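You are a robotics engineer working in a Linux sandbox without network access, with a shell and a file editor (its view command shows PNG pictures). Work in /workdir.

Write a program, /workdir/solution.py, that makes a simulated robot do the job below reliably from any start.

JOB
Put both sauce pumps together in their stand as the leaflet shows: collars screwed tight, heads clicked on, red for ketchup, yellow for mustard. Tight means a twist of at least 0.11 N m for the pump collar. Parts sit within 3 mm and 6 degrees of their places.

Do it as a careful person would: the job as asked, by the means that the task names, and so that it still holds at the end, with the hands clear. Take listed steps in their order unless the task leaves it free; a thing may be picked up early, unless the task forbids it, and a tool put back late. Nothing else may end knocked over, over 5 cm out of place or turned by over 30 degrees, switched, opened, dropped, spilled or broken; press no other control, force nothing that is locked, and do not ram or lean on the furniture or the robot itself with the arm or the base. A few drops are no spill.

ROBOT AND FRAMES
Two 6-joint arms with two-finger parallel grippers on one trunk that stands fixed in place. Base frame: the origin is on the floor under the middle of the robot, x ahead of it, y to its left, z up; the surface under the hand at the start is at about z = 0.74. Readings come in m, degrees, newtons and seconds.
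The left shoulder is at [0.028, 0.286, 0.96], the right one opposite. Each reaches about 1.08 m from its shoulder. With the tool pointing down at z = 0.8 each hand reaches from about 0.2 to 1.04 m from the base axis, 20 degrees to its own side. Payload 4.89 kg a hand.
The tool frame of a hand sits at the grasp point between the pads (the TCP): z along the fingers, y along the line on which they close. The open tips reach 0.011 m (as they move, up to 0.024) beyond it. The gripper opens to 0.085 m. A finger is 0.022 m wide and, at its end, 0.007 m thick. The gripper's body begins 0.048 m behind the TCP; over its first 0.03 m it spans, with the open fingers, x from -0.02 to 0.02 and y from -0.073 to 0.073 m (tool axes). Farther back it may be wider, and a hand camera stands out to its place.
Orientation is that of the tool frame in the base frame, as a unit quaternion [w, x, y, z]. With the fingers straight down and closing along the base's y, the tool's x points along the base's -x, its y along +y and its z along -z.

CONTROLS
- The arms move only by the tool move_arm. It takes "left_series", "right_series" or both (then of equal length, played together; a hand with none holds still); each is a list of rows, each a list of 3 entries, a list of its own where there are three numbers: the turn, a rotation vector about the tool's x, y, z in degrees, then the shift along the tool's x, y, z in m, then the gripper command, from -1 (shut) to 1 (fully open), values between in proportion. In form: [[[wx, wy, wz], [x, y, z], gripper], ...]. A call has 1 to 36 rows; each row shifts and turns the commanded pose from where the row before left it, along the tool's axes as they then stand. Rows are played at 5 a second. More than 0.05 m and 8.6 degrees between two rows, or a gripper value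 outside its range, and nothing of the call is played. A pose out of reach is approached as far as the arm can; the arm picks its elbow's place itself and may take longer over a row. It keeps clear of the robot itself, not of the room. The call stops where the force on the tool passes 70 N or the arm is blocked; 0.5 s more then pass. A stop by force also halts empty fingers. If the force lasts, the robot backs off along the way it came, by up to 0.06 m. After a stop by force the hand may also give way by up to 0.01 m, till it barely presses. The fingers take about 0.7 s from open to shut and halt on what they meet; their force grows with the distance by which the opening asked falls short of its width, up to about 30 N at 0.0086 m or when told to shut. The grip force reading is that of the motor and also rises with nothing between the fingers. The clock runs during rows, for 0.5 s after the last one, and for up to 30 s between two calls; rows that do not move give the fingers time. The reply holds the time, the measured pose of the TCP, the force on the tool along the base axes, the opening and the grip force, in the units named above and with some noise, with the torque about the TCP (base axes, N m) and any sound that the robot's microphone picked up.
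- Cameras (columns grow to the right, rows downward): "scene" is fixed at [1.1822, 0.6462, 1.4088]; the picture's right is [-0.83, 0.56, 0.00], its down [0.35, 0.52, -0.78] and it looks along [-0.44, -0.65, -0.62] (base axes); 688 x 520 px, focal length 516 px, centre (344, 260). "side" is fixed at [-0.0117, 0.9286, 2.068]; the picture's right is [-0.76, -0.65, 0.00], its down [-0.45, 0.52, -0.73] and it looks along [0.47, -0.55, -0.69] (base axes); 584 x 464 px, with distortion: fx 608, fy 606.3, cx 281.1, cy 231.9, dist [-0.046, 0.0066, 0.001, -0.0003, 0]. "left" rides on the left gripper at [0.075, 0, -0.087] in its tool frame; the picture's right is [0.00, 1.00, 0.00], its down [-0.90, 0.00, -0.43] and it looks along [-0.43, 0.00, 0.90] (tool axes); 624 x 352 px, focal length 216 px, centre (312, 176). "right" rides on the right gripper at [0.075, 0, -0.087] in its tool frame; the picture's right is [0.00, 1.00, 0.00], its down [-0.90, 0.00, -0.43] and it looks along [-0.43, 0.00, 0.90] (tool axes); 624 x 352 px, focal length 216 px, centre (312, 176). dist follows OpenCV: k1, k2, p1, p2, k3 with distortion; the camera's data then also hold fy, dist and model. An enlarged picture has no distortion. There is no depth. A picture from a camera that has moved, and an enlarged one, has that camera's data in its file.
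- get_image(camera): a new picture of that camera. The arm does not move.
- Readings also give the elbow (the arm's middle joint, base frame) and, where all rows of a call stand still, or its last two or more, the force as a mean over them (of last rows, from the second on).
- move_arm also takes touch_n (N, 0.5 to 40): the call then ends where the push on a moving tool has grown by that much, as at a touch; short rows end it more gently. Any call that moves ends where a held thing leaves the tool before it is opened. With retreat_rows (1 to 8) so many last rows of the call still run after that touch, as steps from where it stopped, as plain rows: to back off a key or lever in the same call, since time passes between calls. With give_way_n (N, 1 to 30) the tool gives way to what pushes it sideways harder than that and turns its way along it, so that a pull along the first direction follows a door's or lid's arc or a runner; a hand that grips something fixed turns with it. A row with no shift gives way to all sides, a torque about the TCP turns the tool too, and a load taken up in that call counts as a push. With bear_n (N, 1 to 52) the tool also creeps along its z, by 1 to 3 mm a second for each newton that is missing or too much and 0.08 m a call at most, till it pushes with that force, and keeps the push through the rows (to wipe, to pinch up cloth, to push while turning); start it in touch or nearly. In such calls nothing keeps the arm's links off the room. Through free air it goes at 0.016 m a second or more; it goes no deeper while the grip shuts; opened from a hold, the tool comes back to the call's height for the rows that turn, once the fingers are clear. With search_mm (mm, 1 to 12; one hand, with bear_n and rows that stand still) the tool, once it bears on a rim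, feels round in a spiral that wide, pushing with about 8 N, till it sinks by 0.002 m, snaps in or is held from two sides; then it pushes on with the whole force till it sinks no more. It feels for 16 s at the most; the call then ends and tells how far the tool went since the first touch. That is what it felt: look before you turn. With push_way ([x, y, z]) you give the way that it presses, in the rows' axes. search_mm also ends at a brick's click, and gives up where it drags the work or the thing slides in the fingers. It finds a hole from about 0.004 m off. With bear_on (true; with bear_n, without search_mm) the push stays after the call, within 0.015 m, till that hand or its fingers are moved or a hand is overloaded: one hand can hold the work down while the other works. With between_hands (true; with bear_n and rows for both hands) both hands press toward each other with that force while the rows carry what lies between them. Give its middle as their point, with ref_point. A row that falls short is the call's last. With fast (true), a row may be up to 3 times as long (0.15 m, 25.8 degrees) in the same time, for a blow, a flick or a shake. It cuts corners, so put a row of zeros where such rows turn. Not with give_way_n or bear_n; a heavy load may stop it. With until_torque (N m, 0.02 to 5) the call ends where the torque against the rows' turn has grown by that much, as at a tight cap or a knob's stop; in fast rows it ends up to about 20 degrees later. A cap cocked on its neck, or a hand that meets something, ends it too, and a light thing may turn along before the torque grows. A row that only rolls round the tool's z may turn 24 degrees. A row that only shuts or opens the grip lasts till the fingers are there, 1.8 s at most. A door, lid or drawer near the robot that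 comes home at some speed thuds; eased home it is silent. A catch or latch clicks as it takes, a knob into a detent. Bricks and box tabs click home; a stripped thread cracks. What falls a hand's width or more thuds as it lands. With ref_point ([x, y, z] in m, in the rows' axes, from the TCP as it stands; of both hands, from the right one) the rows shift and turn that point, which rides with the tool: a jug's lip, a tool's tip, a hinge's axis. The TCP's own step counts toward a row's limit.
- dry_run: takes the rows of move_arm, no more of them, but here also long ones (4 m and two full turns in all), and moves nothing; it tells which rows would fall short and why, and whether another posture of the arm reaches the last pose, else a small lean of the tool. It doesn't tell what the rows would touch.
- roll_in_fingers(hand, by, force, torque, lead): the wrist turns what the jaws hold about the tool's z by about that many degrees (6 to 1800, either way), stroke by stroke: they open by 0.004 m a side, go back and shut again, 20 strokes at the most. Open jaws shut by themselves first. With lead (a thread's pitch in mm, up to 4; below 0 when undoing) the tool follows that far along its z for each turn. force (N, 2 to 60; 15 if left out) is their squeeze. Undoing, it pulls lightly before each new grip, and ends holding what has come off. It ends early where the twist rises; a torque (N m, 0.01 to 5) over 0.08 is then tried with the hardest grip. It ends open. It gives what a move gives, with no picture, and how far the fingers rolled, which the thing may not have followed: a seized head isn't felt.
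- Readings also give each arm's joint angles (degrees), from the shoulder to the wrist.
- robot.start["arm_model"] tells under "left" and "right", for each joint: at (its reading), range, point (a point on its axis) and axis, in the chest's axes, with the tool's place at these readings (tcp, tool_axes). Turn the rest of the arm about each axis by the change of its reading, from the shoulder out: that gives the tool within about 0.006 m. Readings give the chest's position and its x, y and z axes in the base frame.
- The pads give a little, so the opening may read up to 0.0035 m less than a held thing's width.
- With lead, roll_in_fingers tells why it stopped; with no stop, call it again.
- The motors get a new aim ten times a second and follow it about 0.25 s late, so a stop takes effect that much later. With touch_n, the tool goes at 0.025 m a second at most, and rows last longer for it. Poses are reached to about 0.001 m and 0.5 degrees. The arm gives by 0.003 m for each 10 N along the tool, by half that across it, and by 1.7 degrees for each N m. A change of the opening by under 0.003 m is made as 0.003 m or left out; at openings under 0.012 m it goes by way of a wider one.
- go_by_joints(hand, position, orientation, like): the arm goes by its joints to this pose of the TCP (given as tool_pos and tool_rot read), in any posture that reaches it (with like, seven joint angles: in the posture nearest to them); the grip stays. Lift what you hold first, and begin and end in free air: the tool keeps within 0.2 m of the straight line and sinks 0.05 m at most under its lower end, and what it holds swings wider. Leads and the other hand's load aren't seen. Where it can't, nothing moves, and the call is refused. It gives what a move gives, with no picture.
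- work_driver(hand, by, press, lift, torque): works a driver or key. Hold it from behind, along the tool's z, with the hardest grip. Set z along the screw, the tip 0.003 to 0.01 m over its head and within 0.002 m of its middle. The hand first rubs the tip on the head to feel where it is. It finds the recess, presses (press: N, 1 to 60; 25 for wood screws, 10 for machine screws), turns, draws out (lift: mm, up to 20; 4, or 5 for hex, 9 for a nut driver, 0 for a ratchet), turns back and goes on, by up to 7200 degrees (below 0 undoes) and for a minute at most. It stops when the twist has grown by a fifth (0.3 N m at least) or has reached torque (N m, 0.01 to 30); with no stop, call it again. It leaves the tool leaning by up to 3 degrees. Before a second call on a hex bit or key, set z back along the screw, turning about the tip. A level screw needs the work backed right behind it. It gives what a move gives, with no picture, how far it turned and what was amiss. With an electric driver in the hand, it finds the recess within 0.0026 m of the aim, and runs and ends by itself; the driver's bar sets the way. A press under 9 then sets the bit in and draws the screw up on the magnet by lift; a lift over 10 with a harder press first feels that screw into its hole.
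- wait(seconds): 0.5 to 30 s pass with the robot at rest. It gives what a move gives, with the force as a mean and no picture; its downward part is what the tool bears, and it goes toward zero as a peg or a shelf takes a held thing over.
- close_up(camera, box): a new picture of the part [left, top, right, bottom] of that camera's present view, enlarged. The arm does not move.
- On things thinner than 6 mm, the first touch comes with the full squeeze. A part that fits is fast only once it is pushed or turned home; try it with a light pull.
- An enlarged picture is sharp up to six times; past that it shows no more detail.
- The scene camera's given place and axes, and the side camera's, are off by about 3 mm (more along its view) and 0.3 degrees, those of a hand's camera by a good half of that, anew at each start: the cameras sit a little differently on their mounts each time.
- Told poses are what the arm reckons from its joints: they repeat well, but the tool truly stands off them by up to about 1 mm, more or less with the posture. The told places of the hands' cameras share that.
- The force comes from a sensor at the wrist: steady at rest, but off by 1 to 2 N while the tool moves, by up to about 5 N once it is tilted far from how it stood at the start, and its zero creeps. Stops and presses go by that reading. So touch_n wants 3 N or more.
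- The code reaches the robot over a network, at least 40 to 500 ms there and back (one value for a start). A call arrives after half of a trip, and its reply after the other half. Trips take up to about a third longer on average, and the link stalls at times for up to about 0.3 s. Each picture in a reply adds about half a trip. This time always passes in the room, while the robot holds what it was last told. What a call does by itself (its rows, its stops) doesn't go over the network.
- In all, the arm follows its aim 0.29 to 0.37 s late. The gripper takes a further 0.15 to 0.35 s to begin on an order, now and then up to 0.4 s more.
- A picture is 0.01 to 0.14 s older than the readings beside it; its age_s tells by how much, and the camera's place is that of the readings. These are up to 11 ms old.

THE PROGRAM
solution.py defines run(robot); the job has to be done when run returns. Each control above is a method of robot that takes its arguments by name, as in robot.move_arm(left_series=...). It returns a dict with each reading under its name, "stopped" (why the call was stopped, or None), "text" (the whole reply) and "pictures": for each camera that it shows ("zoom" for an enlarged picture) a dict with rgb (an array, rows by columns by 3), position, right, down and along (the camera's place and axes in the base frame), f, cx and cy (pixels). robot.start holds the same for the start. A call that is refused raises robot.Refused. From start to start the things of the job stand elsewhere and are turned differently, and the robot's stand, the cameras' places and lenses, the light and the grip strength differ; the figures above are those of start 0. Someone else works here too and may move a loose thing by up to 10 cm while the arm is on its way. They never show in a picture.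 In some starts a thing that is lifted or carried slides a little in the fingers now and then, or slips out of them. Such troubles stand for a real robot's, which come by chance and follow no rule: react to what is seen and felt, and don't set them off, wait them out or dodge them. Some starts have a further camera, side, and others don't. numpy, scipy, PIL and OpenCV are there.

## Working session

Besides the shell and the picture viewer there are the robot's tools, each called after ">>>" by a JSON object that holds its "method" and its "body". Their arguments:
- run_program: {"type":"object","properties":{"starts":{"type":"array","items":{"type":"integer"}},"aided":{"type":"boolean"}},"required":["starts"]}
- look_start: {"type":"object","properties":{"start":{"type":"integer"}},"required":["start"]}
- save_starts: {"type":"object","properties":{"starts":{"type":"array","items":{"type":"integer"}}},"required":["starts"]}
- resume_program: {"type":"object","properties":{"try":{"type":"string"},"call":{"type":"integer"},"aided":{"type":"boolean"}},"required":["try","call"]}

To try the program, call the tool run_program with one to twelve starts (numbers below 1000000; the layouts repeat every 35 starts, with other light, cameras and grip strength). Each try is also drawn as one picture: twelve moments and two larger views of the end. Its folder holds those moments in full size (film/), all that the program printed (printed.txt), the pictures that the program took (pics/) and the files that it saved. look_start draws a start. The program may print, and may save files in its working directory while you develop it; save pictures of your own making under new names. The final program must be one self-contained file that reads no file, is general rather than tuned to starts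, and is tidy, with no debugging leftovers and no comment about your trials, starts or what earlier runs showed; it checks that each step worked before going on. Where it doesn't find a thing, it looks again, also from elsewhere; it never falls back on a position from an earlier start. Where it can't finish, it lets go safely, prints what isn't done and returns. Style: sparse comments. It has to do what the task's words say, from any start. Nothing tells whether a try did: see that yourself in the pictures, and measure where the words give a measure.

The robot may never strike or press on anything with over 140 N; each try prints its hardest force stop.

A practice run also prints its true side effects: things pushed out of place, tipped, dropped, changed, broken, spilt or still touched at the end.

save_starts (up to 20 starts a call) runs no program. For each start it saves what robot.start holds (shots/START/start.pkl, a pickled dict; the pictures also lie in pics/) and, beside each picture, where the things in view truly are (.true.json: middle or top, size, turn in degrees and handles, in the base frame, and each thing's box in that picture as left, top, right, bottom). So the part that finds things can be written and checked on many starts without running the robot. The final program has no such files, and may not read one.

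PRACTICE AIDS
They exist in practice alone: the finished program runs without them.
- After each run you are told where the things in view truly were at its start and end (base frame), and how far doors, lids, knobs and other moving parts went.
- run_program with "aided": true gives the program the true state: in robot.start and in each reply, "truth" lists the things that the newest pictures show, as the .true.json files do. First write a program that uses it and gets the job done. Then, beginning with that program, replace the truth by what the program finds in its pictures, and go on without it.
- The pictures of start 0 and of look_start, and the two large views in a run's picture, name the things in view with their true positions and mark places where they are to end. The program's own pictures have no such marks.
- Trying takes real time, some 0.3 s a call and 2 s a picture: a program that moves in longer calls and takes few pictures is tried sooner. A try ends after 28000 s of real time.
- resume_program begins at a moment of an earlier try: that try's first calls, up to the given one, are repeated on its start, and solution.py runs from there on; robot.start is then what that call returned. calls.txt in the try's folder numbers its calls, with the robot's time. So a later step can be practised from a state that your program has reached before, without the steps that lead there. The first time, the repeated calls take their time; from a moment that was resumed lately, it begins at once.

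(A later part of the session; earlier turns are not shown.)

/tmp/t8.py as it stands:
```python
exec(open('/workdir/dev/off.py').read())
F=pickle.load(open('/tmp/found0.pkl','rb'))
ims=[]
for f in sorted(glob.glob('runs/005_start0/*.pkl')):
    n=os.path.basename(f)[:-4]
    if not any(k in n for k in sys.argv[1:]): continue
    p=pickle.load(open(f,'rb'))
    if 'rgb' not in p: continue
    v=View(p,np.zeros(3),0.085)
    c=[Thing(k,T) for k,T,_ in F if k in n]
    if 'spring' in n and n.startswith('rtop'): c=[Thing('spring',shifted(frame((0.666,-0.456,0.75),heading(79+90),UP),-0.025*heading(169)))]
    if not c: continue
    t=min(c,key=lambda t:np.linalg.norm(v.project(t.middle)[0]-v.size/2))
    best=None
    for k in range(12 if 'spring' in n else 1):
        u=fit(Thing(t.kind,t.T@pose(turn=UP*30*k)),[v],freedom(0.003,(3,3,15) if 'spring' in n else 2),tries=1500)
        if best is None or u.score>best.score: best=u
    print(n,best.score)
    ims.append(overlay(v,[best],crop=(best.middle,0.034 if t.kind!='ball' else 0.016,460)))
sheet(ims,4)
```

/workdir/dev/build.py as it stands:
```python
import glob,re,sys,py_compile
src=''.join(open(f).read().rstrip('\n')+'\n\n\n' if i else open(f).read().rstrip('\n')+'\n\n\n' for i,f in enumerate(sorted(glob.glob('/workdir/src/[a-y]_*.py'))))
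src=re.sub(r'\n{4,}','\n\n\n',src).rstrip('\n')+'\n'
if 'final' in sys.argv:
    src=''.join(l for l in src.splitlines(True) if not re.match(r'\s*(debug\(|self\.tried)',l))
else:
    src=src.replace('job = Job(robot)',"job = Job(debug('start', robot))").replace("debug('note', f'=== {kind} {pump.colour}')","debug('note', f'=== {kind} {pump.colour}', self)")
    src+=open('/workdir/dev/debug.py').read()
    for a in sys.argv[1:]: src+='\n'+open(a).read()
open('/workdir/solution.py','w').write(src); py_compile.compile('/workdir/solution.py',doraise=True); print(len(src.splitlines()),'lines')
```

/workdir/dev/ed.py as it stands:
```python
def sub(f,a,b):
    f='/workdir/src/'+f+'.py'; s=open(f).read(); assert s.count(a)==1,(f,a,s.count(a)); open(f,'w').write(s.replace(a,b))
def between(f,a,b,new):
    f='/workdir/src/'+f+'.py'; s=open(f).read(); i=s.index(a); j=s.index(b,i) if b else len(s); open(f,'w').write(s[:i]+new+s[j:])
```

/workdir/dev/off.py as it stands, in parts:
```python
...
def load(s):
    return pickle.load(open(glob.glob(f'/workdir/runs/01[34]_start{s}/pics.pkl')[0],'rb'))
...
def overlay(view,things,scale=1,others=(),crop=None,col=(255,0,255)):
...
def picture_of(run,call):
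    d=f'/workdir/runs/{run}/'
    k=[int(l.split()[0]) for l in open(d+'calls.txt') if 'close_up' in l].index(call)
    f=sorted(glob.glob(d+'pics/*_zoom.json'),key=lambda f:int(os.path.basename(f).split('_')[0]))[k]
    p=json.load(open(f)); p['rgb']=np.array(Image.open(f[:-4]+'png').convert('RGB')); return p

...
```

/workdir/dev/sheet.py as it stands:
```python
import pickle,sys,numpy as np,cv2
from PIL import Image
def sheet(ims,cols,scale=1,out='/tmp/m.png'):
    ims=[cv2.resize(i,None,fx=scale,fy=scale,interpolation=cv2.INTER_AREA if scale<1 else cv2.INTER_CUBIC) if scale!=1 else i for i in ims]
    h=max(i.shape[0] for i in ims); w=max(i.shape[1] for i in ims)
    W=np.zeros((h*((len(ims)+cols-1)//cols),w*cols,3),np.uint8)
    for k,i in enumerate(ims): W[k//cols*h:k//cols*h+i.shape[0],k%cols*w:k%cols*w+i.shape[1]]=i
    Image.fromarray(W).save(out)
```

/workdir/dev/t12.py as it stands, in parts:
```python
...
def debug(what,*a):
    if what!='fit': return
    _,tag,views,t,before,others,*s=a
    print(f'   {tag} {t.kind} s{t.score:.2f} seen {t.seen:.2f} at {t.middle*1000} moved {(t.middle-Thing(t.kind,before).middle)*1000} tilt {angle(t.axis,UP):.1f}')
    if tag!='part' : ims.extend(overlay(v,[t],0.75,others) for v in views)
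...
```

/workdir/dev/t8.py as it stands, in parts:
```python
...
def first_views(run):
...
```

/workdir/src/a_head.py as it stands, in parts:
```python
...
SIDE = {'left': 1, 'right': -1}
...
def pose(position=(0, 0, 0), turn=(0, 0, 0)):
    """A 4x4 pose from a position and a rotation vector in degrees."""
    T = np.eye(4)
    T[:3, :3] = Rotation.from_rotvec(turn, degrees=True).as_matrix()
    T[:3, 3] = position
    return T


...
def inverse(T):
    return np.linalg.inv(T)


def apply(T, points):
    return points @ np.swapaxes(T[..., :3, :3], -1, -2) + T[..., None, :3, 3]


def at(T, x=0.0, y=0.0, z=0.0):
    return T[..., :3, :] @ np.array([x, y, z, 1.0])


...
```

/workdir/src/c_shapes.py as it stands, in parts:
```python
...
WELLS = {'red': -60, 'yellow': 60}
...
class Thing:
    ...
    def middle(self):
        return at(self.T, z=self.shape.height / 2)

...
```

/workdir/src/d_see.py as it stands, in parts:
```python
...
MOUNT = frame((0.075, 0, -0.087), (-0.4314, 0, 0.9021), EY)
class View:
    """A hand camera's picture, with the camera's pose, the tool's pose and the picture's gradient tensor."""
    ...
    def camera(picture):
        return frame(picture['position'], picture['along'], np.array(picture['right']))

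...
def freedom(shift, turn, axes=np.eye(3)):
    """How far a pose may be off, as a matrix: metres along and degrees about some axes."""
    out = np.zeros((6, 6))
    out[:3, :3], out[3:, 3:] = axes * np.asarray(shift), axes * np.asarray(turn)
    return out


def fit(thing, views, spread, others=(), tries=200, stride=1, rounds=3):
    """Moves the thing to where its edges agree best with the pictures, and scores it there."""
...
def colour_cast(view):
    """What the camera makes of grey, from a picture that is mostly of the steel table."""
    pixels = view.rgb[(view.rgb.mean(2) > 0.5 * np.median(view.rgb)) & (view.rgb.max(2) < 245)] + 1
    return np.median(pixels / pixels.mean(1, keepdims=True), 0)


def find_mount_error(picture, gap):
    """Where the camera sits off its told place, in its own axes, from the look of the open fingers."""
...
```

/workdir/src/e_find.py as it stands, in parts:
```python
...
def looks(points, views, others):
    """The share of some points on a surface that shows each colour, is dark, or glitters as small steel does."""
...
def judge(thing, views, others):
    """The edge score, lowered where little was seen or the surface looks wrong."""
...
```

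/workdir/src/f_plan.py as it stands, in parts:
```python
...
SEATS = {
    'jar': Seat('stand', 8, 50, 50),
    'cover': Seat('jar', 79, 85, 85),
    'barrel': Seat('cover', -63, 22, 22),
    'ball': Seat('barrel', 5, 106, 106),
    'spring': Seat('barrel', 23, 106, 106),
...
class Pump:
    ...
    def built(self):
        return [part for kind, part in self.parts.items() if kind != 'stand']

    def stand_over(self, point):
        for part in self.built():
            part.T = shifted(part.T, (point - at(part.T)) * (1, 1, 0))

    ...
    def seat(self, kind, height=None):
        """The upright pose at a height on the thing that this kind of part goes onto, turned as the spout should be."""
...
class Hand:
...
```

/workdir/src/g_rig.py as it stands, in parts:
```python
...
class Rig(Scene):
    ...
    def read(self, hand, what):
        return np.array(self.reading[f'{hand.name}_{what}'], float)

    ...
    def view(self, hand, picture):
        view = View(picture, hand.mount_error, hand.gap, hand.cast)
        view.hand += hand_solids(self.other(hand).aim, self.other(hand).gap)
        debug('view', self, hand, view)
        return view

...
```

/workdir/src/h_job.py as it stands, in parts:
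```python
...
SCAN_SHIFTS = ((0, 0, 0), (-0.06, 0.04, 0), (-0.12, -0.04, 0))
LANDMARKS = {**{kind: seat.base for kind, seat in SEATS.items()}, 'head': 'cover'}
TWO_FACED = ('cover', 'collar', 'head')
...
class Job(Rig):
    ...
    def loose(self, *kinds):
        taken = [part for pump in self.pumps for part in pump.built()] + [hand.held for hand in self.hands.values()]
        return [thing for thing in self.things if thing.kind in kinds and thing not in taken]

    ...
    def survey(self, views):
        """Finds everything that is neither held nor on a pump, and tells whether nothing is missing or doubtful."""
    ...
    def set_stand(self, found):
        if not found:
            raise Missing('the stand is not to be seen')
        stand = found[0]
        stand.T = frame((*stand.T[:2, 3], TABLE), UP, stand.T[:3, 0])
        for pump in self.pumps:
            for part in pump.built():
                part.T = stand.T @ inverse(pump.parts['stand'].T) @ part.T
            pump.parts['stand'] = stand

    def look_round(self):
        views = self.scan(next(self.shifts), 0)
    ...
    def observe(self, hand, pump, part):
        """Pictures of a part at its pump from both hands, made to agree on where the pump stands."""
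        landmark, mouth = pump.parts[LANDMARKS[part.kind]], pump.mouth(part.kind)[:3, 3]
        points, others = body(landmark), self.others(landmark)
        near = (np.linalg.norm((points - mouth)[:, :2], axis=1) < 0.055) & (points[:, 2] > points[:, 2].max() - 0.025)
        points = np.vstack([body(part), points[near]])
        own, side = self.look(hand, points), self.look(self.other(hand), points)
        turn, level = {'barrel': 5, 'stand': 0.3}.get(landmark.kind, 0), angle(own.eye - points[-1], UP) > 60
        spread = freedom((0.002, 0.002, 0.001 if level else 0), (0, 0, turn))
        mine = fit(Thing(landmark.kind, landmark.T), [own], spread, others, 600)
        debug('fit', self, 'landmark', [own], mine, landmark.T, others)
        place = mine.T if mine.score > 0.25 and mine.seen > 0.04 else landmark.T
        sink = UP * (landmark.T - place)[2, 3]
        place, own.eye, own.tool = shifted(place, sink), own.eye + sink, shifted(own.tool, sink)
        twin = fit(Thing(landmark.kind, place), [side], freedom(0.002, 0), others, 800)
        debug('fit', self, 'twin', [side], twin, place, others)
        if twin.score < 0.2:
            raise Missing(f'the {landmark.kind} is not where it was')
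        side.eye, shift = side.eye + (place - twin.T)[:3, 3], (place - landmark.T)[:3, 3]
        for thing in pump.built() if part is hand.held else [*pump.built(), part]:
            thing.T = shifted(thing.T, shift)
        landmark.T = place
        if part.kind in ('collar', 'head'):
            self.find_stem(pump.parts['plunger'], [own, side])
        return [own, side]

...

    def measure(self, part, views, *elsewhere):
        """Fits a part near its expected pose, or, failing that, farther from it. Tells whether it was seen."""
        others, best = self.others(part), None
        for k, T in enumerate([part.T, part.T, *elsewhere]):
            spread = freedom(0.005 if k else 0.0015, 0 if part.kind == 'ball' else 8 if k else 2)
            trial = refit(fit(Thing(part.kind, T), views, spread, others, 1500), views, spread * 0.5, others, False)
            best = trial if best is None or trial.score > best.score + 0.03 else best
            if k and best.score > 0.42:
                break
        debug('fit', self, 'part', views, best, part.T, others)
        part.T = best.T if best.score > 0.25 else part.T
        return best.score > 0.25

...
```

```bash
cd /workdir && sed -n 140,528p src/f_plan.py
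```

```text
def finger_low(G, width):
    """The height on a part that the fingers reach down to, for a tool pose in the part's frame."""
    return apply(G, np.array([(x, 0, fingertip(width)) for x in (-0.011, 0.011)]))[..., 2].min(-1)


def drop_for(kind, G, width):
    return np.maximum((SEATS[kind].ledge + 1.5 - SEATS[kind].height) * MM - finger_low(G, width), 0)


@lru_cache(None)
def grips_for(kind, direct):
    """Ways to hold a part, but for the turn about its axis. Only direct ones let it be put on its pump."""
    out = []
    for zone in ZONES[kind]:
        width, length, stretch = zone.width * MM, zone.top - zone.bottom, np.arange(zone.bottom + 0.25, zone.top, 0.5)
        leans, lows = zone.leans, np.arange(zone.lowest, zone.top - 4, 1.5 if length < 20 else 5)
        if not direct:
            leans, lows = range(0, 181, 15), np.arange(zone.bottom - 10, zone.top + 10, 4 if length < 20 else 9)
        for lean in sorted({sign * lean for lean in leans for sign in (1, -1)}):
            c, s = np.cos(np.radians(lean)), np.sin(np.radians(lean))
            for reach in (2, 4, 6, 9) if lean % 180 else (6,):
                for height in lows + reach * c + 11 * abs(s):
                    across, depth = (stretch - height) * s, reach + (stretch - height) * c
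                    touched = depth[(np.abs(across) < 9.5) & (depth > 1) & (depth < 30)]
                    contact = min(0.5 * len(touched) / min(length, 18), 1)
                    if contact > 0.35:
                        G = frame(np.array([zone.along, 0, height]) * MM, (0, s, -c), np.array([0, c, s]))
                        G = G @ pose((zone.aside * MM, 0, reach * MM - fingertip(width)))
                        cost = 3 * (1 - contact) ** 2 + 1.5 * max(1 - touched.max() / 18, 0) + abs(zone.aside) / 10
                        if direct:
                            cost += abs(lean) / 40 + drop_for(kind, G, width) / 0.04
                        out.append(Grip(G, width, cost, zone.step))
    if kind in END_GRIPS and not direct:
        length = SHAPES[kind].height
        for reach, aside, x in product(*END_GRIPS[kind], (EY, -EY)):
            G = frame(UP * length / 2, EX, x) @ pose((aside * MM, 0, reach * MM - fingertip(length)))
            out.append(Grip(G, length, 4 + (abs(aside) - reach) / 10, 15))
    return out


class Pump:
    def __init__(self, colour):
        self.colour, self.parts, self.tight = colour, {}, False

    def built(self):
        return [part for kind, part in self.parts.items() if kind != 'stand']

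    def stand_over(self, point):
        for part in self.built():
            part.T = shifted(part.T, (point - at(part.T)) * (1, 1, 0))

    def bears(self, thing):
        return np.linalg.norm((thing.middle - self.seat('jar')[:3, 3])[:2]) < 0.05

    def seat(self, kind, height=None):
        """The upright pose at a height on the thing that this kind of part goes onto, turned as the spout should be."""
        seat = SEATS[kind]
        base = self.parts[seat.base]
        point = at(base.T, WELLS[self.colour] * MM if kind == 'jar' else 0, 0, seat.mouth * MM)
        if kind == 'collar':
            point = at(base.T, z=base.shape.height)
        level = base.T[2, 3] + (seat.height if height is None else height) * MM
        return frame((*point[:2], level), UP, -self.parts['stand'].T[:3, 1])

    def mouth(self, kind):
        if kind == 'collar':
            plunger = self.parts['plunger']
            return shifted(self.seat(kind), at(plunger.T, z=plunger.shape.height) - at(self.seat(kind)))
        return self.seat(kind, SEATS[kind].mouth)


class Hand:
    def __init__(self, name, T, cast=1):
        self.name, self.aim, self.cast, self.gap, self.grip = name, T, cast, OPEN, 1.0
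        self.held = self.hold = self.width = None
        self.bias, self.mount_error, self.calm = np.zeros(6), np.zeros(3), 1

    def ask(self, opening):
        self.gap, self.grip = opening, min(2 * opening / OPEN - 1, 1.0)

    def skin(self, step):
        points = [skin(self.gap, step)]
        if self.held:
            points += [apply(inverse(self.hold), solid.skin(step)) for solid in self.held.shape.solids]
        return np.vstack(points)


class Placing:
    """The tool's poses for putting a part, held with the grip G, through a mouth to its seat."""

    def __init__(self, seat, mouth, G, opening, drop=0.0):
        self.opening, self.drop = opening, drop
        self.final, self.entry = shifted(seat @ G, UP * drop), mouth @ G
        self.hover = shifted(self.entry, UP * ABOVE_MOUTH)
        self.away = self.final @ pose(-UP * BACK_OFF)


class Grasp:
    def __init__(self, hand, T, width, opening, lift):
        self.hand, self.T, self.width, self.opening = hand, T, width, opening
        self.hover, self.lifted = T @ pose(-UP * HOVER), shifted(T, UP * lift)


class Scene:
    """What is known to stand where, and plans for the arms among it."""

    def __init__(self, hands):
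        self.hands, self.things = hands, []

    def obstacles(self, *without, sunk=FLOOR_CREDIT):
        out = []
        for thing in self.things:
            if thing not in without and all(thing is not hand.held for hand in self.hands.values()):
                solids = thing.solids()
                if thing.kind in FLOORS:
                    solids[0] = shifted(solids[0][0], -UP * sunk), solids[0][1]
                out += solids
        return out

    def floor_room(self, points):
        """For sets of points, how far they stay above the table and off the boards, whose edges may be a little off."""
        solids = []
        for T, plate in (thing.solids()[0] for thing in self.things if thing.kind in FLOORS):
            half = plate.half / MM + (1.5, 1.5, 0)
            solids.append((T, Box(*zip(-half, half))))
        return np.minimum(distance(points, solids, 0.002), points[..., 2] - TABLE).min(-1)

    def other(self, hand):
        return self.hands[OTHER[hand.name]]

    def other_arm(self, hand):
        other = self.other(hand)
        return arm_solids(other.name, other.aim, other.gap) + (other.held.solids() if other.held else [])

    def route(self, hand, goal):
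        """Tool poses on a free way to the goal, over the tops of the loose parts."""
        solids, points, name = self.obstacles() + self.other_arm(hand), hand.skin(0.012), hand.name
        ends = np.array([hand.aim, goal])
        slack = clearance(name, ends, points, solids, ROOM_SIDE + 0.03)

        @lru_cache(None)
        def room(i, j):
            """The least clearance on a leg, not counting what cannot be helped near the ends."""
            poses = joint_line(name, stops[i], stops[j], 0.025, 6)
            if joints_for(name, poses)[1].min() < min(joints_for(name, ends)[1].min(), 0) - 1:
                return 0
            off = np.linalg.norm(apply(poses, points[::40])[:, None] - apply(ends, points[::40]), axis=-1).max(-1)
            gaps = clearance(name, poses, points, solids, ROOM_SIDE + 0.03)
            return gaps[gaps < (slack + 0.1 * off).min(1) - 0.004].min(initial=1)

        stops = list(ends)
        if close(*ends, 0.04, 25) and room(0, 1) > 0.015:
            return [*joint_line(name, *ends), goal]
        lows = apply(ends, points)[..., 2].min(1)
        for extra in (0, 0.05, 0.11, 0.2):
            stops += [raised(name, T, max(TABLE + 0.135 - low, 0) + extra) for T, low in zip(ends, lows)]
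        rng = np.random.default_rng(1)
        middles = rng.uniform((-35, -15, 50, 80, 60, -90), (35, 25, 115, 150, 120, 90), (40, 6))
        stops += list(arm_at(name, middles)[0])
        ways = [(0, i, *via, j, 1) for i, j, via in product(range(2, 10, 2), range(3, 10, 2), [(), *zip(range(10, 50))])
                if stops[i] is not None and stops[j] is not None]
        ways = [list(zip(way, way[1:])) for way in ways]
        joints = [None if T is None else joints_for(name, T)[0] for T in stops]
        ways.sort(key=lambda legs: sum(60 + np.linalg.norm(joints[i] - joints[j]) for i, j in legs))
        for wanted, legs in product((0.015, 0.004), ways):
            if all(room(*leg) > wanted for leg in legs[::-1]):
                legs = [(stops[i], stops[j]) for i, j in legs if not close(stops[i], stops[j], 1e-4, 0.01)]
                return [T for A, B in legs for T in (*joint_line(name, A, B), B)]
        raise Trouble(f'the {name} arm has no free way')

    def placing(self, hand, part, G, width, pump):
        """The cost of the best way to put a part, held like this, on a pump or else on a board, and that way."""
        name, kind, solids = hand.name, part.kind, self.obstacles(part)
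        opening, drop, neighbours = min(max(width + 0.012, 0.056 * (kind == 'barrel')), OPEN), 0.0, solids
        if pump:
            turns = spin([0] if kind == 'head' else np.arange(0, 360, 15) - bearing(pump.seat(kind)[:3, :3] @ G[:3, 1]))
            seats, mouths, costs, drop = pump.seat(kind) @ turns, pump.mouth(kind) @ turns, 0, drop_for(kind, G, width)
            neighbours = self.obstacles(part, *pump.parts.values())
        else:
            seats, costs = self.free_spots(part, G, width)
            mouths = shifted(seats, UP * 0.019)
        every = Placing(seats, mouths, G, opening, drop)
        costs = costs + strain(name, every.final, every.hover, every.away)
        costs += np.abs(joints_for(name, every.final)[0][:, 5]) / 300
        if hand.held:
            near = pump and np.linalg.norm((hand.aim - every.hover[0])[:3, 3]) < 0.12
            costs += travel(name, hand.aim, every.hover) * (8 if near else 0.5)

        def crowding(k):
            way = Placing(seats[k], mouths[k], G, opening, drop)
            wide = clearance(name, np.array([way.final, way.hover, way.away]), skin(opening, 0.012), neighbours).min()
            tight = min(clearance(name, np.array([way.final, way.entry, way.hover]), skin(width), solids).min(),
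                        clearance(name, drawn_back(way.final, 0, 0.02, BACK_OFF), skin(opening), solids).min())
            return np.inf if tight < 0.0003 or wide < 0.005 else max(1 - wide / 0.02, 0)

        cost, k = cheapest(costs, crowding, 6)
        return cost, None if k is None else Placing(seats[k], mouths[k], G, opening, drop)

    def free_spots(self, part, G, width):
        """Poses in which a part, held like this, may be stood or laid on a board, and their costs."""
        grid = np.array([(x, y, 0.008) for x in np.linspace(-0.08, 0.08, 5) for y in np.linspace(-0.06, 0.06, 3)])
        spots = np.vstack([apply(thing.T, grid) for thing in self.things if thing.kind in BOARDS] or [grid])
        room = distance(spots[:, None] + np.outer((0.01, 0.04, 0.08), UP), self.obstacles(part, sunk=1), 0.12).min(1)
        turns, seats, costs = [(0, np.eye(4)), (8, frame(np.zeros(3), -UP, EX) @ inverse(G))], [], []
        if part.kind in LYING:
            turns.append((1, min(rests(LYING[part.kind], 360, range(0, 360, 10)), key=lambda T: (T @ G)[2, 2])))
        for cost, turn in turns:
            thing = Thing(part.kind, turn)
            turn = shifted(turn, -thing.middle * (1, 1, 0) - UP * lowest(thing))
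            drop = max(-apply(turn @ G, skin(width))[:, 2].min(), 0)
            fits = room > np.abs(body(Thing(part.kind, turn))[:, :2]).max() + 0.008
            seats += [shifted(spin(np.arange(0, 360, 30)) @ turn, spot + UP * drop) for spot in spots]
            costs += [np.where(fits, cost + 4 * (1 - room / 0.12) + 8 * (drop > 0) + 200 * drop, np.inf).repeat(12)]
        seats = np.vstack(seats)
        pointing_away = 1 + seats[:, 0, 2] - seats[:, 2, 2]
        return seats, np.concatenate(costs) + 1.5 * pointing_away

    def passing(self, giver, part, G, width, pump):
        """The cost of the best way to hand over a part, held like this, and the giver's pose and the taker's grasp."""
        taker, solids, found = self.other(giver), self.obstacles(part), {}
        grips = sorted(grips_for(part.kind, True), key=lambda grip: grip.cost)[:40]
        options = np.vstack([spin(np.arange(0, 360, 15)) @ grip.G for grip in grips])
        wide, opening = grips[0].width, grips[0].width + PASS_OPENING
        near = hand_solids(G, width)
        near += [solid for T in drawn_back(G, 0, 0.02, 0.04) for solid in hand_solids(T, width + PASS_OPENING)]
        own = Thing(part.kind, np.eye(4)).solids()
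        fits = distance(apply(options, skin(opening, 0.02)), near + own, 0.004).min(1) > 0.003
        costs = np.where(fits, np.repeat([grip.cost for grip in grips], 24), np.inf)
        gives = MEETINGS @ G
        mine = strain(giver.name, gives, gives @ pose(-UP * BACK_OFF)) + angle(gives[:, :3, 2], -UP) / 90
        meetings, mine = MEETINGS[mine < np.inf], mine[mine < np.inf]

        def crowding(give, take):
            arm = arm_solids(giver.name, give, width)[12:]
            free = min(clearance(giver.name, drawn_back(give, 0, BACK_OFF), skin(width, 0.012), solids).min(),
                       clearance(taker.name, drawn_back(take, 0, HOVER), skin(opening, 0.012), solids + arm).min())
            return 0 if free > 0.02 else np.inf

        def effort(k):
            H, takes = options[k], meetings @ options[k]
            room = min(distance(apply(drawn_back(H, 0, 0.01, 0.025, 0.045), skin(opening)), near + own).min(),
                       distance(apply(H, skin(wide)), near).min())
            if room < 0.003:
                return np.inf
            both = mine + strain(taker.name, takes, takes @ pose(-UP * HOVER)) + angle(takes[:, :3, 2], -UP) / 90
            both += self.placing(taker, part, H, wide, pump)[0]
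            cost, n = cheapest(both, lambda n: crowding(meetings[n] @ G, takes[n]), 0)
            if n is not None:
                found[k] = meetings[n] @ G, Grasp(taker, takes[n], wide, opening, 0)
            return cost + 2 * max(1 - room / 0.007, 0)

        cost, k = cheapest(costs, effort, 4)
        return cost, found.get(k)

    def roughly_free(self, poses, width, solids):
        """A quick first test of which of many grasps keep the fingers off the floors and off other things."""
        free = np.zeros(len(poses), bool)
        for first in range(0, len(poses), 2000):
            some = first + np.flatnonzero(self.floor_room(apply(poses[first:first + 2000], skin(width, 1))) > 0.0013)
            if len(some):
                fingers = apply(poses[some], skin(min(width + 0.008, OPEN), 0.03))
                free[some] = distance(fingers, solids, 0.002).min(1) > 0
        return free

    def grasp(self, part, hands, pump, lift=0.05, refused=(), relay=False):
        """The best grasp, if any, for taking a part to a pump (in a relay, by way of the other hand) or to a board."""
        grips, solids = grips_for(part.kind, pump is not None and not relay), self.obstacles(part)
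        plumb, plan = abs(part.axis[2]) > 0.998, self.passing if relay else self.placing
        first = bearing(part.T[:3, :3].T @ (EX if plumb else UP))
        options = [(i, turn + first * (grip.step < 60)) for i, grip in enumerate(grips)
                   for turn in np.arange(0, 360, grip.step if plumb or grip.step == 60 else grip.step / 2)]
        index, turns = (np.array(column) for column in zip(*options))
        in_part, widths, costs, _ = (np.array(column)[index] for column in zip(*grips))
        poses = part.T @ spin(turns) @ in_part
        slant = angle(poses[:, :3, 2], -UP)
        costs = np.where(slant < 90, costs + slant / 60 + 10 * np.maximum(slant / 50 - 1, 0), np.inf)
        for width in set(widths):
            some = np.flatnonzero((widths == width) & (costs < np.inf))
            costs[some[~self.roughly_free(poses[some], width, solids)]] = np.inf
        keep = np.flatnonzero(costs < np.inf)
        options, hovers = list(product(hands, keep)), poses[keep] @ pose(-UP * HOVER)
        totals = [costs[keep] + strain(hand.name, poses[keep], hovers, shifted(poses[keep], UP * lift))
                  + 0.8 * np.clip(0.5 - 4 * SIDE[hand.name] * part.T[1, 3], 0, 3)
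                  + travel(hand.name, hand.aim, hovers) * (1 if len(hands) > 1 else 6) for hand in hands]
        onward, found = {}, {}

        def crowding(n):
            hand, k = options[n]
            T, width, key = poses[k], widths[k], (hand.name, index[k], turns[k] if part.kind == 'head' else 0)
            if onward.get(key) == np.inf or any(close(T, R, 0.01, 12) for R in refused):
                return np.inf
            if distance(apply(T, skin(width + 0.002)), part.solids()).min() < -0.0005:
                return np.inf
            way_in, best = drawn_back(T, 0, 0.01, 0.022, 0.035, 0.05, HOVER), np.inf
            for opening in np.minimum(width + np.array([0.016, 0.008]), OPEN):
                off_floor = self.floor_room(apply(T, np.vstack([skin(width, 0.004), skin(opening, 0.004)]))) > 0.0013
                if off_floor and distance(apply(way_in, skin(opening)), part.solids()).min() > 0.002:
                    room = clearance(hand.name, way_in, skin(opening), solids).min()
                    cost = 2.5 * max(1 - room / 0.006, 0) + 0.5 * (opening < width + 0.01)
                    if room > 0 and cost < best:
                        best, found[n] = cost, Grasp(hand, T, width, opening, lift)
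                    if best < 0.5:
                        break
            way_up = sweep(T, UP, np.linspace(0, lift, 5))
            if best == np.inf or clearance(hand.name, way_up, skin(width), solids).min() < 0:
                return np.inf
            if key not in onward:
                onward[key] = plan(hand, part, inverse(part.T) @ T, width, pump)[0]
            return best + onward[key]

        return found.get(cheapest(np.concatenate(totals), crowding, 10 if relay else 60)[1])

    def viewpoint(self, hand, points, reach, heights, square_to=np.zeros(3), avoid=(), screens=()):
        """A free pose from which the hand's camera sees the points, from about that far and at such an elevation."""
        target, solids, other_arm, name = points.mean(0), self.obstacles(), self.other_arm(hand), hand.name
        shade = solids_of(thing for thing in self.things if thing.kind in BULKY and thing is not self.other(hand).held)
        grid = np.meshgrid(np.arange(0, 360, 20), heights, (-0.6, 0, 0.6), np.arange(0, 360, 30), (1, 0.75, 1.3))
        way, height, side, roll, scale = (values.ravel() for values in grid)
        back = heading(way) * np.cos(np.radians(height))[:, None] + np.outer(np.sin(np.radians(height)), UP)
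        in_camera = frame(np.zeros(3), np.c_[side, np.full(len(side), -0.3), np.ones(len(side))], EX)
        sights = frame(target + reach * scale[:, None] * back, -back, heading(way + 90))
        poses = sights @ spin(roll) @ inverse(MOUNT @ in_camera)
        costs = strain(name, poses) + 2 * travel(name, hand.aim, poses) + angle(poses[:, :3, 2], -UP) / 90
        costs += 5 * (np.abs(heading(way) @ unit(square_to * (1, 1, 0))) - 0.4) ** 2
        costs += (scale != 1) + (height - heights[0]) ** 2 / 1000

        @lru_cache(None)
        def unseen(*eye):
            return np.mean(blocked(points, np.array(eye), shade + list(screens), 0.001))

        def trouble(k):
            hidden = unseen(*at(poses[k] @ MOUNT).round(4))
            if hidden > 0.7 or clearance(name, poses[k], hand.skin(0.012), solids) < 0.025:
                return np.inf
            if clearance(name, poses[k], hand.skin(0.02), avoid) < 0.025:
                return np.inf
            return 4 * hidden + 2 * (clearance(name, poses[k], hand.skin(0.02), other_arm) < 0.025)

        k = cheapest(costs, trouble, 150)[1]
        if k is None:
            raise Trouble(f'the {name} camera has no view')
        return poses[k]

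    def stroke(self, hand, point, lean, holder, solids):
        """The longest run of free poses in which a leaning hand turns about the upright through a point."""
        middle = frame(point, -UP, -EX)
        turns = SIDE[hand.name] * joints_for(hand.name, middle)[0][5] + np.arange(-160, 161, STROKE_STEP)
        poses, free = middle @ spin(turns) @ pose(-UP * abs(lean) * 0.00003, EY * lean) @ pose(-UP * TURN_PIVOT), True
        for T in (poses, poses @ pose(-UP * TURN_AWAY)):
            free &= np.isfinite(strain(hand.name, T))
            free &= clearance(hand.name, T, skin(TURN_OPENING, 0.012), solids + holder[12:]) > 0.012
            free &= clearance(hand.name, T, skin(TURN_OPENING, 0.012), holder[8:12]) > 0.002
        return poses[max(np.split(np.arange(len(free)), np.flatnonzero(~free)), key=len)[1:32]]

    def crossed_grips(self, pump):
        """A hand, and two of its grips on the collar that lie about square to each other."""
        point, solids = at(pump.parts['cover'].T, z=TURN_HEIGHT), self.obstacles(*pump.built())
        hands = sorted(self.hands.values(), key=lambda hand: np.linalg.norm(at(hand.aim) - point))
        for apart, lean, hand in product((11, 6), (0, -12, 12, -24, 24, -36, 36), hands):
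            stroke = self.stroke(hand, point, lean, [], solids)
            if len(stroke) > apart:
                first = np.argmin(travel(hand.name, hand.aim, stroke[:-apart]))
                return hand, stroke[[first, first + apart]]
        raise Trouble('no room for a hand at the collar')

    def wrench(self, pump, refused=()):
        """Which hand holds the barrel from the side and where, and the poses for the other's stroke on the collar."""
        axis, options, costs = pump.parts['cover'].T[:3, 3], [], []
        for (slant, height, back, cost), way, hand in product(HOLDS, range(0, 360, 10), self.hands.values()):
            T = frame(axis + UP * height, heading(way) - UP / np.tan(np.radians(slant)), -UP) @ pose(-UP * back)
            cost += strain(hand.name, T, T @ pose(-UP * HOLD_AWAY)) + travel(hand.name, hand.aim, T)
            cost += 3 * sum(close(T, R, 0.03, 25) for R in refused)
            options += [(hand, T, lean) for lean in range(-36, 37, 12)]
            costs += [cost + abs(lean) / 10 for lean in range(-36, 37, 12)]
        solids, strokes = self.obstacles(*pump.built()), {}

        def crowding(k):
            holder, hold, lean = options[k]
            room = clearance(holder.name, drawn_back(hold, 0, 0.04, HOLD_AWAY), skin(HOLD_OPENING), solids).min()
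            if room < 0.003:
                return np.inf
            holding = arm_solids(holder.name, hold, HOLD_WIDTH)
            strokes[k] = self.stroke(self.other(holder), axis + UP * TURN_HEIGHT, lean, holding, solids)
            return np.inf if len(strokes[k]) < 7 else 2 * max(1 - room / 0.02, 0) + 20 / len(strokes[k]) - 0.64

        k = cheapest(np.array(costs), crowding)[1]
        if k is None:
            raise Trouble('no room for two hands at the pump')
        return *options[k][:2], strokes[k]
```

```bash
cd /workdir && cat > /tmp/e1.py <<'EOF'
exec(open('/workdir/dev/ed.py').read())
sub('h_job', "**{kind: seat.base for kind, seat in SEATS.items()}, 'head': 'cover'}", "**{kind: seat.base for kind, seat in SEATS.items()}, 'cover': 'stand', 'head': 'cover'}")
sub('h_job', """            pump.parts['stand'] = stand
""", """            pump.parts['stand'] = stand
            pump.stand_over(at(pump.seat('jar')))
""")
between('h_job', "        side.eye, shift = side.eye + (place - twin.T)", "    def measure(self", '''        side.eye, move = side.eye + (place - twin.T)[:3, 3], place @ inverse(landmark.T)
        riders = [thing for each in (self.pumps if landmark.kind == 'stand' else [pump]) for thing in each.built()]
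        for thing in riders if part is hand.held else [*riders, part]:
            thing.T = move @ thing.T
        landmark.T = place
        if part.kind == 'cover':
            self.take_up_play(pump.parts['jar'], [own, side], (0.0007,), 0)
        elif part.kind in ('collar', 'head'):
            self.take_up_play(pump.parts['plunger'], [own, side], (0.001, 0.003), (1, 1, 0))
        return [own, side]

    def take_up_play(self, thing, views, reaches, lean):
        """The jar may shift in its well, and the plunger may lean on its spring."""
        others = self.others(thing)
        trials = [fit(Thing(thing.kind, thing.T), views, freedom((reach, reach, 0), lean), others, 800)
                  for reach in reaches]
        trial = max(trials, key=lambda trial: trial.score + 0.05 * (trial is trials[0]))
        debug('fit', self, 'stem', views, trial, thing.T, others)
        if trial.score > 0.3 and trial.seen > 0.05:
            thing.T = trial.T

''')
EOF
python3 /tmp/e1.py && python3 dev/build.py && export OMP_NUM_THREADS=1 && python3 dev/t12.py
```

```text
2250 lines
43 44
   landmark stand s0.51 seen 0.38 at [760.66  53.32 765.  ] moved [-0.12  0.86  0.  ] tilt 0.0
   twin stand s0.60 seen 0.32 at [759.73  51.92 765.49] moved [-0.92 -1.4   0.49] tilt 0.0
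   part jar s0.64 seen 1.08 at [761.66 112.82 790.09] moved [ 1.1  -0.5  -0.41] tilt 0.3
True
59 60
   landmark stand s0.57 seen 0.34 at [760.71  52.13 765.  ] moved [ 0.05 -1.19  0.  ] tilt 0.0
   twin stand s0.57 seen 0.11 at [761.12  53.12 763.79] moved [ 0.41  0.99 -1.21] tilt 0.0
   part jar s0.67 seen 1.08 at [761.07  -7.55 790.17] moved [ 0.05  0.32 -0.33] tilt 0.2
True
75 76
   landmark stand s0.52 seen 0.22 at [761.07  53.69 765.  ] moved [0.36 1.56 0.  ] tilt 0.0
   twin stand s0.60 seen 0.06 at [760.69  53.03 764.94] moved [-0.38 -0.67 -0.06] tilt 0.0
   stem jar s0.50 seen 0.06 at [761.61 113.26 790.5 ] moved [-0.42 -0.1   0.  ] tilt 0.0
   part cover s0.52 seen 1.06 at [761.32 113.11 838.03] moved [-0.7  -0.25  0.03] tilt 0.3
True
86 87
   landmark stand s0.55 seen 0.24 at [760.23  52.52 765.  ] moved [-0.84 -1.18  0.  ] tilt 0.0
   twin stand s0.63 seen 0.07 at [760.75  52.83 763.25] moved [ 0.52  0.31 -1.75] tilt 0.0
   stem jar s0.56 seen 0.48 at [760.61  -7.33 790.5 ] moved [-0.18 -0.23  0.  ] tilt 0.0
   part cover s0.54 seen 0.81 at [761.79  -7.33 857.96] moved [ 0.2  -0.22  0.28] tilt 0.9
91 92
   landmark stand s0.55 seen 0.22 at [760.21  52.1  765.  ] moved [-0.02 -0.41  0.  ] tilt 0.0
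   twin stand s0.60 seen 0.07 at [760.73  52.9  763.27] moved [ 0.52  0.8  -1.73] tilt 0.0
   stem jar s0.53 seen 0.51 at [760.69  -7.67 790.5 ] moved [0.06 0.08 0.  ] tilt 0.0
   part cover s0.54 seen 0.82 at [762.58  -6.31 857.83] moved [ 0.27  0.26 -0.22] tilt 2.7
94 95
   landmark stand s0.55 seen 0.20 at [760.37  51.98 765.  ] moved [ 0.16 -0.12  0.  ] tilt 0.0
   twin stand s0.61 seen 0.07 at [760.63  52.78 763.16] moved [ 0.26  0.8  -1.84] tilt 0.0
   stem jar s0.54 seen 0.54 at [760.77  -7.9  790.5 ] moved [-0.07 -0.11  0.  ] tilt 0.0
   part cover s0.53 seen 0.82 at [764.73  -5.05 858.17] moved [ 0.1   0.09 -0.09] tilt 0.2
135 136
   landmark stand s0.56 seen 0.19 at [760.18  52.23 765.  ] moved [-0.19  0.26  0.  ] tilt 0.0
   twin stand s0.58 seen 0.07 at [760.74  52.9  763.37] moved [ 0.55  0.67 -1.63] tilt 0.0
   stem jar s0.46 seen 0.52 at [761.97  -7.59 790.5 ] moved [1.37 0.06 0.  ] tilt 0.0
   part cover s0.53 seen 0.82 at [765.    -3.92 858.45] moved [-0.32 -0.17 -0.33] tilt 0.4
140 141
   landmark stand s0.57 seen 0.18 at [760.19  52.2  765.  ] moved [ 0.01 -0.03  0.  ] tilt 0.0
   twin stand s0.62 seen 0.07 at [760.66  52.92 763.33] moved [ 0.47  0.72 -1.67] tilt 0.0
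   stem jar s0.50 seen 0.54 at [762.05  -7.66 790.5 ] moved [ 0.02 -0.05  0.  ] tilt 0.0
   part cover s0.53 seen 0.82 at [767.25  -2.42 858.82] moved [-0.03 -0.04  0.12] tilt 0.7
208 209
   landmark stand s0.52 seen 0.19 at [760.31  52.21 765.  ] moved [0.12 0.01 0.  ] tilt 0.0
   twin stand s0.57 seen 0.12 at [760.5   53.21 764.36] moved [ 0.19  0.99 -0.64] tilt 0.0
   stem jar s0.51 seen 0.55 at [762.13  -7.39 790.5 ] moved [-0.03  0.27  0.  ] tilt 0.0
   part cover s0.57 seen 0.79 at [768.4   -1.68 857.78] moved [ 0.12 -0.04 -0.35] tilt 0.9
```

```bash
cd /workdir && export OMP_NUM_THREADS=1 && cat dev/t9.py; cat dev/off.py | head -40; python3 dev/t9.py 048_start1423:ball; cat runs/048_start1423/printed.txt; sed -n 178,190p runs/048_start1423/calls.txt | cut -c1-200
```

```text
exec(open('/workdir/dev/t8.py').read().split('def one')[0])
def one(arg):
    run,want=arg.split(':')
    V=first_views(run); out=[run]
    se=Search(V,(0.37,-0.65),(1.17,0.65)); known=[]
    for kind in SEARCH_ORDER:
        n=1 if kind in FLAT else 2
        if want in kind:
            G=se.guesses(kind,n+(1 if kind in FLAT else 3),[t for t in known if t.kind in FLOORS]); O=solids_of(known)
            for t in G:
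                b=t.middle; fit(t,V,leeway(t),O,100,2,2); s=t.score
                out.append(f'  {kind} {b*1000} -> {t.middle*1000} yaw {bearing(t.T[:3,0]):.0f} t{angle(t.axis,UP):.0f} s{s:.2f} seen {t.seen:.2f} j{judge(t,V,O):.2f}')
        F=se.find(kind,n,known,lambda t:1); known+=F
        if want in kind:
            out.append('  found '+str([(t.middle*1000,round(t.score,2)) for t in F]))
            if kind!='blue board': break
    return '\n'.join(out)
if __name__=='__main__':
    with Pool(2) as p:
        for m in p.imap(one,sys.argv[1:]): print(m,flush=True)
import pickle,glob,sys,time,os
sys.path.insert(0,'/workdir/dev'); sys.path.insert(0,'/workdir')
from sheet import sheet
for _f in sorted(glob.glob('/workdir/src/[a-y]_*.py')): exec(compile(open(_f).read(),_f,'exec'))
np.set_printoptions(precision=2,suppress=True,linewidth=170)
NAMES={'sauce jar':'jar','steel jar cover':'cover','pump barrel':'barrel','valve ball':'ball','pump spring':'spring','pump plunger':'plunger','pump collar':'collar','red pump head':'head','yellow pump head':'head','sauce pump stand':'stand'}
def load(s):
    return pickle.load(open(glob.glob(f'/workdir/runs/01[34]_start{s}/pics.pkl')[0],'rb'))
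STARTS=[0,2,3,4,5,7,8,9,12,15,19,25,28,30,34]
def tool_of(state,h):
    w,x,y,z=state[h+'_tool_rot']; T=pose(state[h+'_tool_pos']); T[:3,:3]=Rotation.from_quat([x,y,z,w]).as_matrix(); return T
def truths(P):
    out=[]
    for p in P:
        for t in p.get('truth') or []:
            if not any(o['name']==t['name'] and np.linalg.norm(np.subtract(o['centre'],t['centre']))<0.004 for o in out): out.append(t)
    return out
def overlay(view,things,scale=1,others=(),crop=None,col=(255,0,255)):
    im=view.rgb.clip(0,255).astype(np.uint8); o=np.zeros(2)
    if crop is not None:
        uv,d=view.project(crop[0]); r=int(crop[1]*view.f/d)
        o=np.round(uv-r); 
        im=cv2.warpAffine(im,np.array([[1,0,-o[0]],[0,1,-o[1]]],float),(2*r,2*r)); scale=crop[2]/(2*r)
    im=cv2.resize(im,None,fx=scale,fy=scale,interpolation=cv2.INTER_CUBIC)
    for t in things:
        for u,v in (contour(t,view,others)[1]-o+0.5)*scale-0.5: cv2.circle(im,(int(round(u)),int(round(v))),0 if scale<1.2 else 1,col,-1)
    return im
def residuals(t,views,groups,others=()):
    """median signed residual (mm, along 'outward' from the given ref) per edge group"""
    out=[]
    for g in groups:
        tt=Thing(t.kind,t.T,shape=Shape(t.shape.solids,[g],t.shape.height/MM))
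        r=[]
        for v in views:
            pts,uv,nrm,gain,w=contour(tt,v,others)
            if len(pts)<3: continue
            E=Evidence(tt,[v],others,0.0015)
            if len(E.weight)!=len(pts): continue
            k=np.argmax(E.strength*np.exp(-0.5*(E.where/np.linalg.norm(gain,axis=1)[:,None]/0.0008)**2),1); i=np.arange(len(k))
            r.append(np.c_[apply(inverse(t.T),pts),gain@t.T[:3,:3],E.where[i,k],E.strength[i,k]])
048_start1423
  ball [ 884. -368.  748.] -> [ 882.9  -367.66  747.98] yaw -0 t0 s0.25 seen 3.11 j0.37
  ball [764. 310. 756.] -> [763.36 308.95 755.96] yaw -0 t0 s0.18 seen 3.45 j0.19
  ball [670. 222. 756.] -> [670.52 220.81 755.93] yaw 0 t0 s0.09 seen 3.44 j0.02
  ball [826. -56. 756.] -> [825.96 -56.92 755.96] yaw 0 t0 s0.14 seen 3.42 j0.03
  ball [ 866. -556.  748.] -> [ 866.74 -555.33  747.99] yaw -0 t0 s0.14 seen 2.57 j0.03
  found [(array([ 882.9 , -367.66,  747.98]), np.float64(0.37)), (array([763.36, 308.95, 755.96]), np.float64(0.19))]
Mishap: the cover has slipped out.
Mishap: the ball is not where it was.
Mishap: the ball is not where it was.
Mishap: no ball is to be seen.
Both pumps are assembled.
178 331.5 s close_up
179 339.7 s move_arm
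180 341.2 s move_arm
181 343.5 s move_arm
182 343.6 s close_up
183 343.8 s close_up
184 350.7 s move_arm
185 354.9 s move_arm
186 355.0 s close_up
187 359.2 s move_arm
188 362.4 s move_arm
189 362.5 s close_up
190 362.6 s close_up
```

```bash
cd /workdir && export OMP_NUM_THREADS=1 && cat > dev/t13.py <<'EOF'
exec(open('/workdir/dev/t8.py').read().split('def one')[0])
run='048_start1423'; d=f'/workdir/runs/{run}/'
calls=[int(l.split()[0]) for l in open(d+'calls.txt') if 'close_up' in l]
job=Job.__new__(Job); job.hands={}
for k,n in enumerate(SIDE):
    v=View({**json.load(open(d+f'pics/000_{n}.json')),'rgb':np.array(Image.open(d+f'pics/000_{n}.png').convert('RGB'))},np.zeros(3),0.085)
    job.hands[n]=Hand(n,v.tool,colour_cast(v)); job.hands[n].mount_error=find_mount_error(picture_of(run,calls[k]),0.0852)[0]
job.things=[]; job.pumps=[Pump(c) for c in WELLS]; job.mistaken=[]; job.refused=[]
if os.path.exists('/tmp/t13.pkl'): job.things=[Thing(*t) for t in pickle.load(open('/tmp/t13.pkl','rb'))]; job.set_stand([t for t in job.things if t.kind=='stand'])
else:
    job.survey(first_views(run)); pickle.dump([(t.kind,t.T,t.colour) for t in job.things],open('/tmp/t13.pkl','wb'))
job.things=[t for t in job.things if t.kind not in ('jar','cover','barrel')]
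L,R=job.hands.values()
ball=max(job.loose('ball'),key=lambda t:t.middle[1]); ims=[]
for c in (186,239):
    p=picture_of(run,c); L.aim=View.camera(p)@inverse(MOUNT); L.gap=0.03; v=job.view(L,p)
    others=job.others(ball)
    for sp in ((0.003,0.003,0.001),(0.004,0.004,0.001)):
      for T in (ball.T, pose((0.764,0.312,0.748))):
        t=fit(Thing('ball',T),[v],freedom(sp,(1,1,5)),others,600)
        print(c,sp,Thing('ball',T).middle*1000,t.middle*1000,f'{t.score:.2f} seen {t.seen:.2f} j {judge(t,[v],others):.2f}', looks(apply(t.T,t.shape.patches[0][2]),[v],others)['glitter'])
        if sp[0]==0.003: ims.append(overlay(v,[t]+job.loose('plunger'),1,others))
cv2.imwrite('/tmp/m.png',np.vstack([np.hstack(ims[i:i+2]) for i in range(0,4,2)])[...,::-1])
EOF
python3 dev/t13.py
```

```text
186 (0.003, 0.003, 0.001) [763.36 308.95 755.96] [762.78 309.74 756.05] 0.27 seen 0.85 j 0.25 1.1112516839773092
186 (0.003, 0.003, 0.001) [764. 312. 756.] [765.18 312.49 755.96] 0.48 seen 0.84 j 0.44 1.0696958165479418
186 (0.004, 0.004, 0.001) [763.36 308.95 755.96] [762.77 309.76 756.02] 0.27 seen 0.85 j 0.25 1.115600999064418
186 (0.004, 0.004, 0.001) [764. 312. 756.] [765.19 312.5  755.94] 0.48 seen 0.84 j 0.44 1.070178812090179
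239 (0.003, 0.003, 0.001) [763.36 308.95 755.96] [762.4  308.5  755.98] 0.28 seen 0.85 j 0.12 0.5186619622636223
239 (0.003, 0.003, 0.001) [764. 312. 756.] [765.15 312.47 755.86] 0.50 seen 0.85 j 0.35 0.8399076748722549
239 (0.004, 0.004, 0.001) [763.36 308.95 755.96] [762.39 308.49 755.99] 0.28 seen 0.85 j 0.12 0.509637279103707
239 (0.004, 0.004, 0.001) [764. 312. 756.] [765.16 312.48 755.85] 0.49 seen 0.85 j 0.35 0.8429208798561123
```

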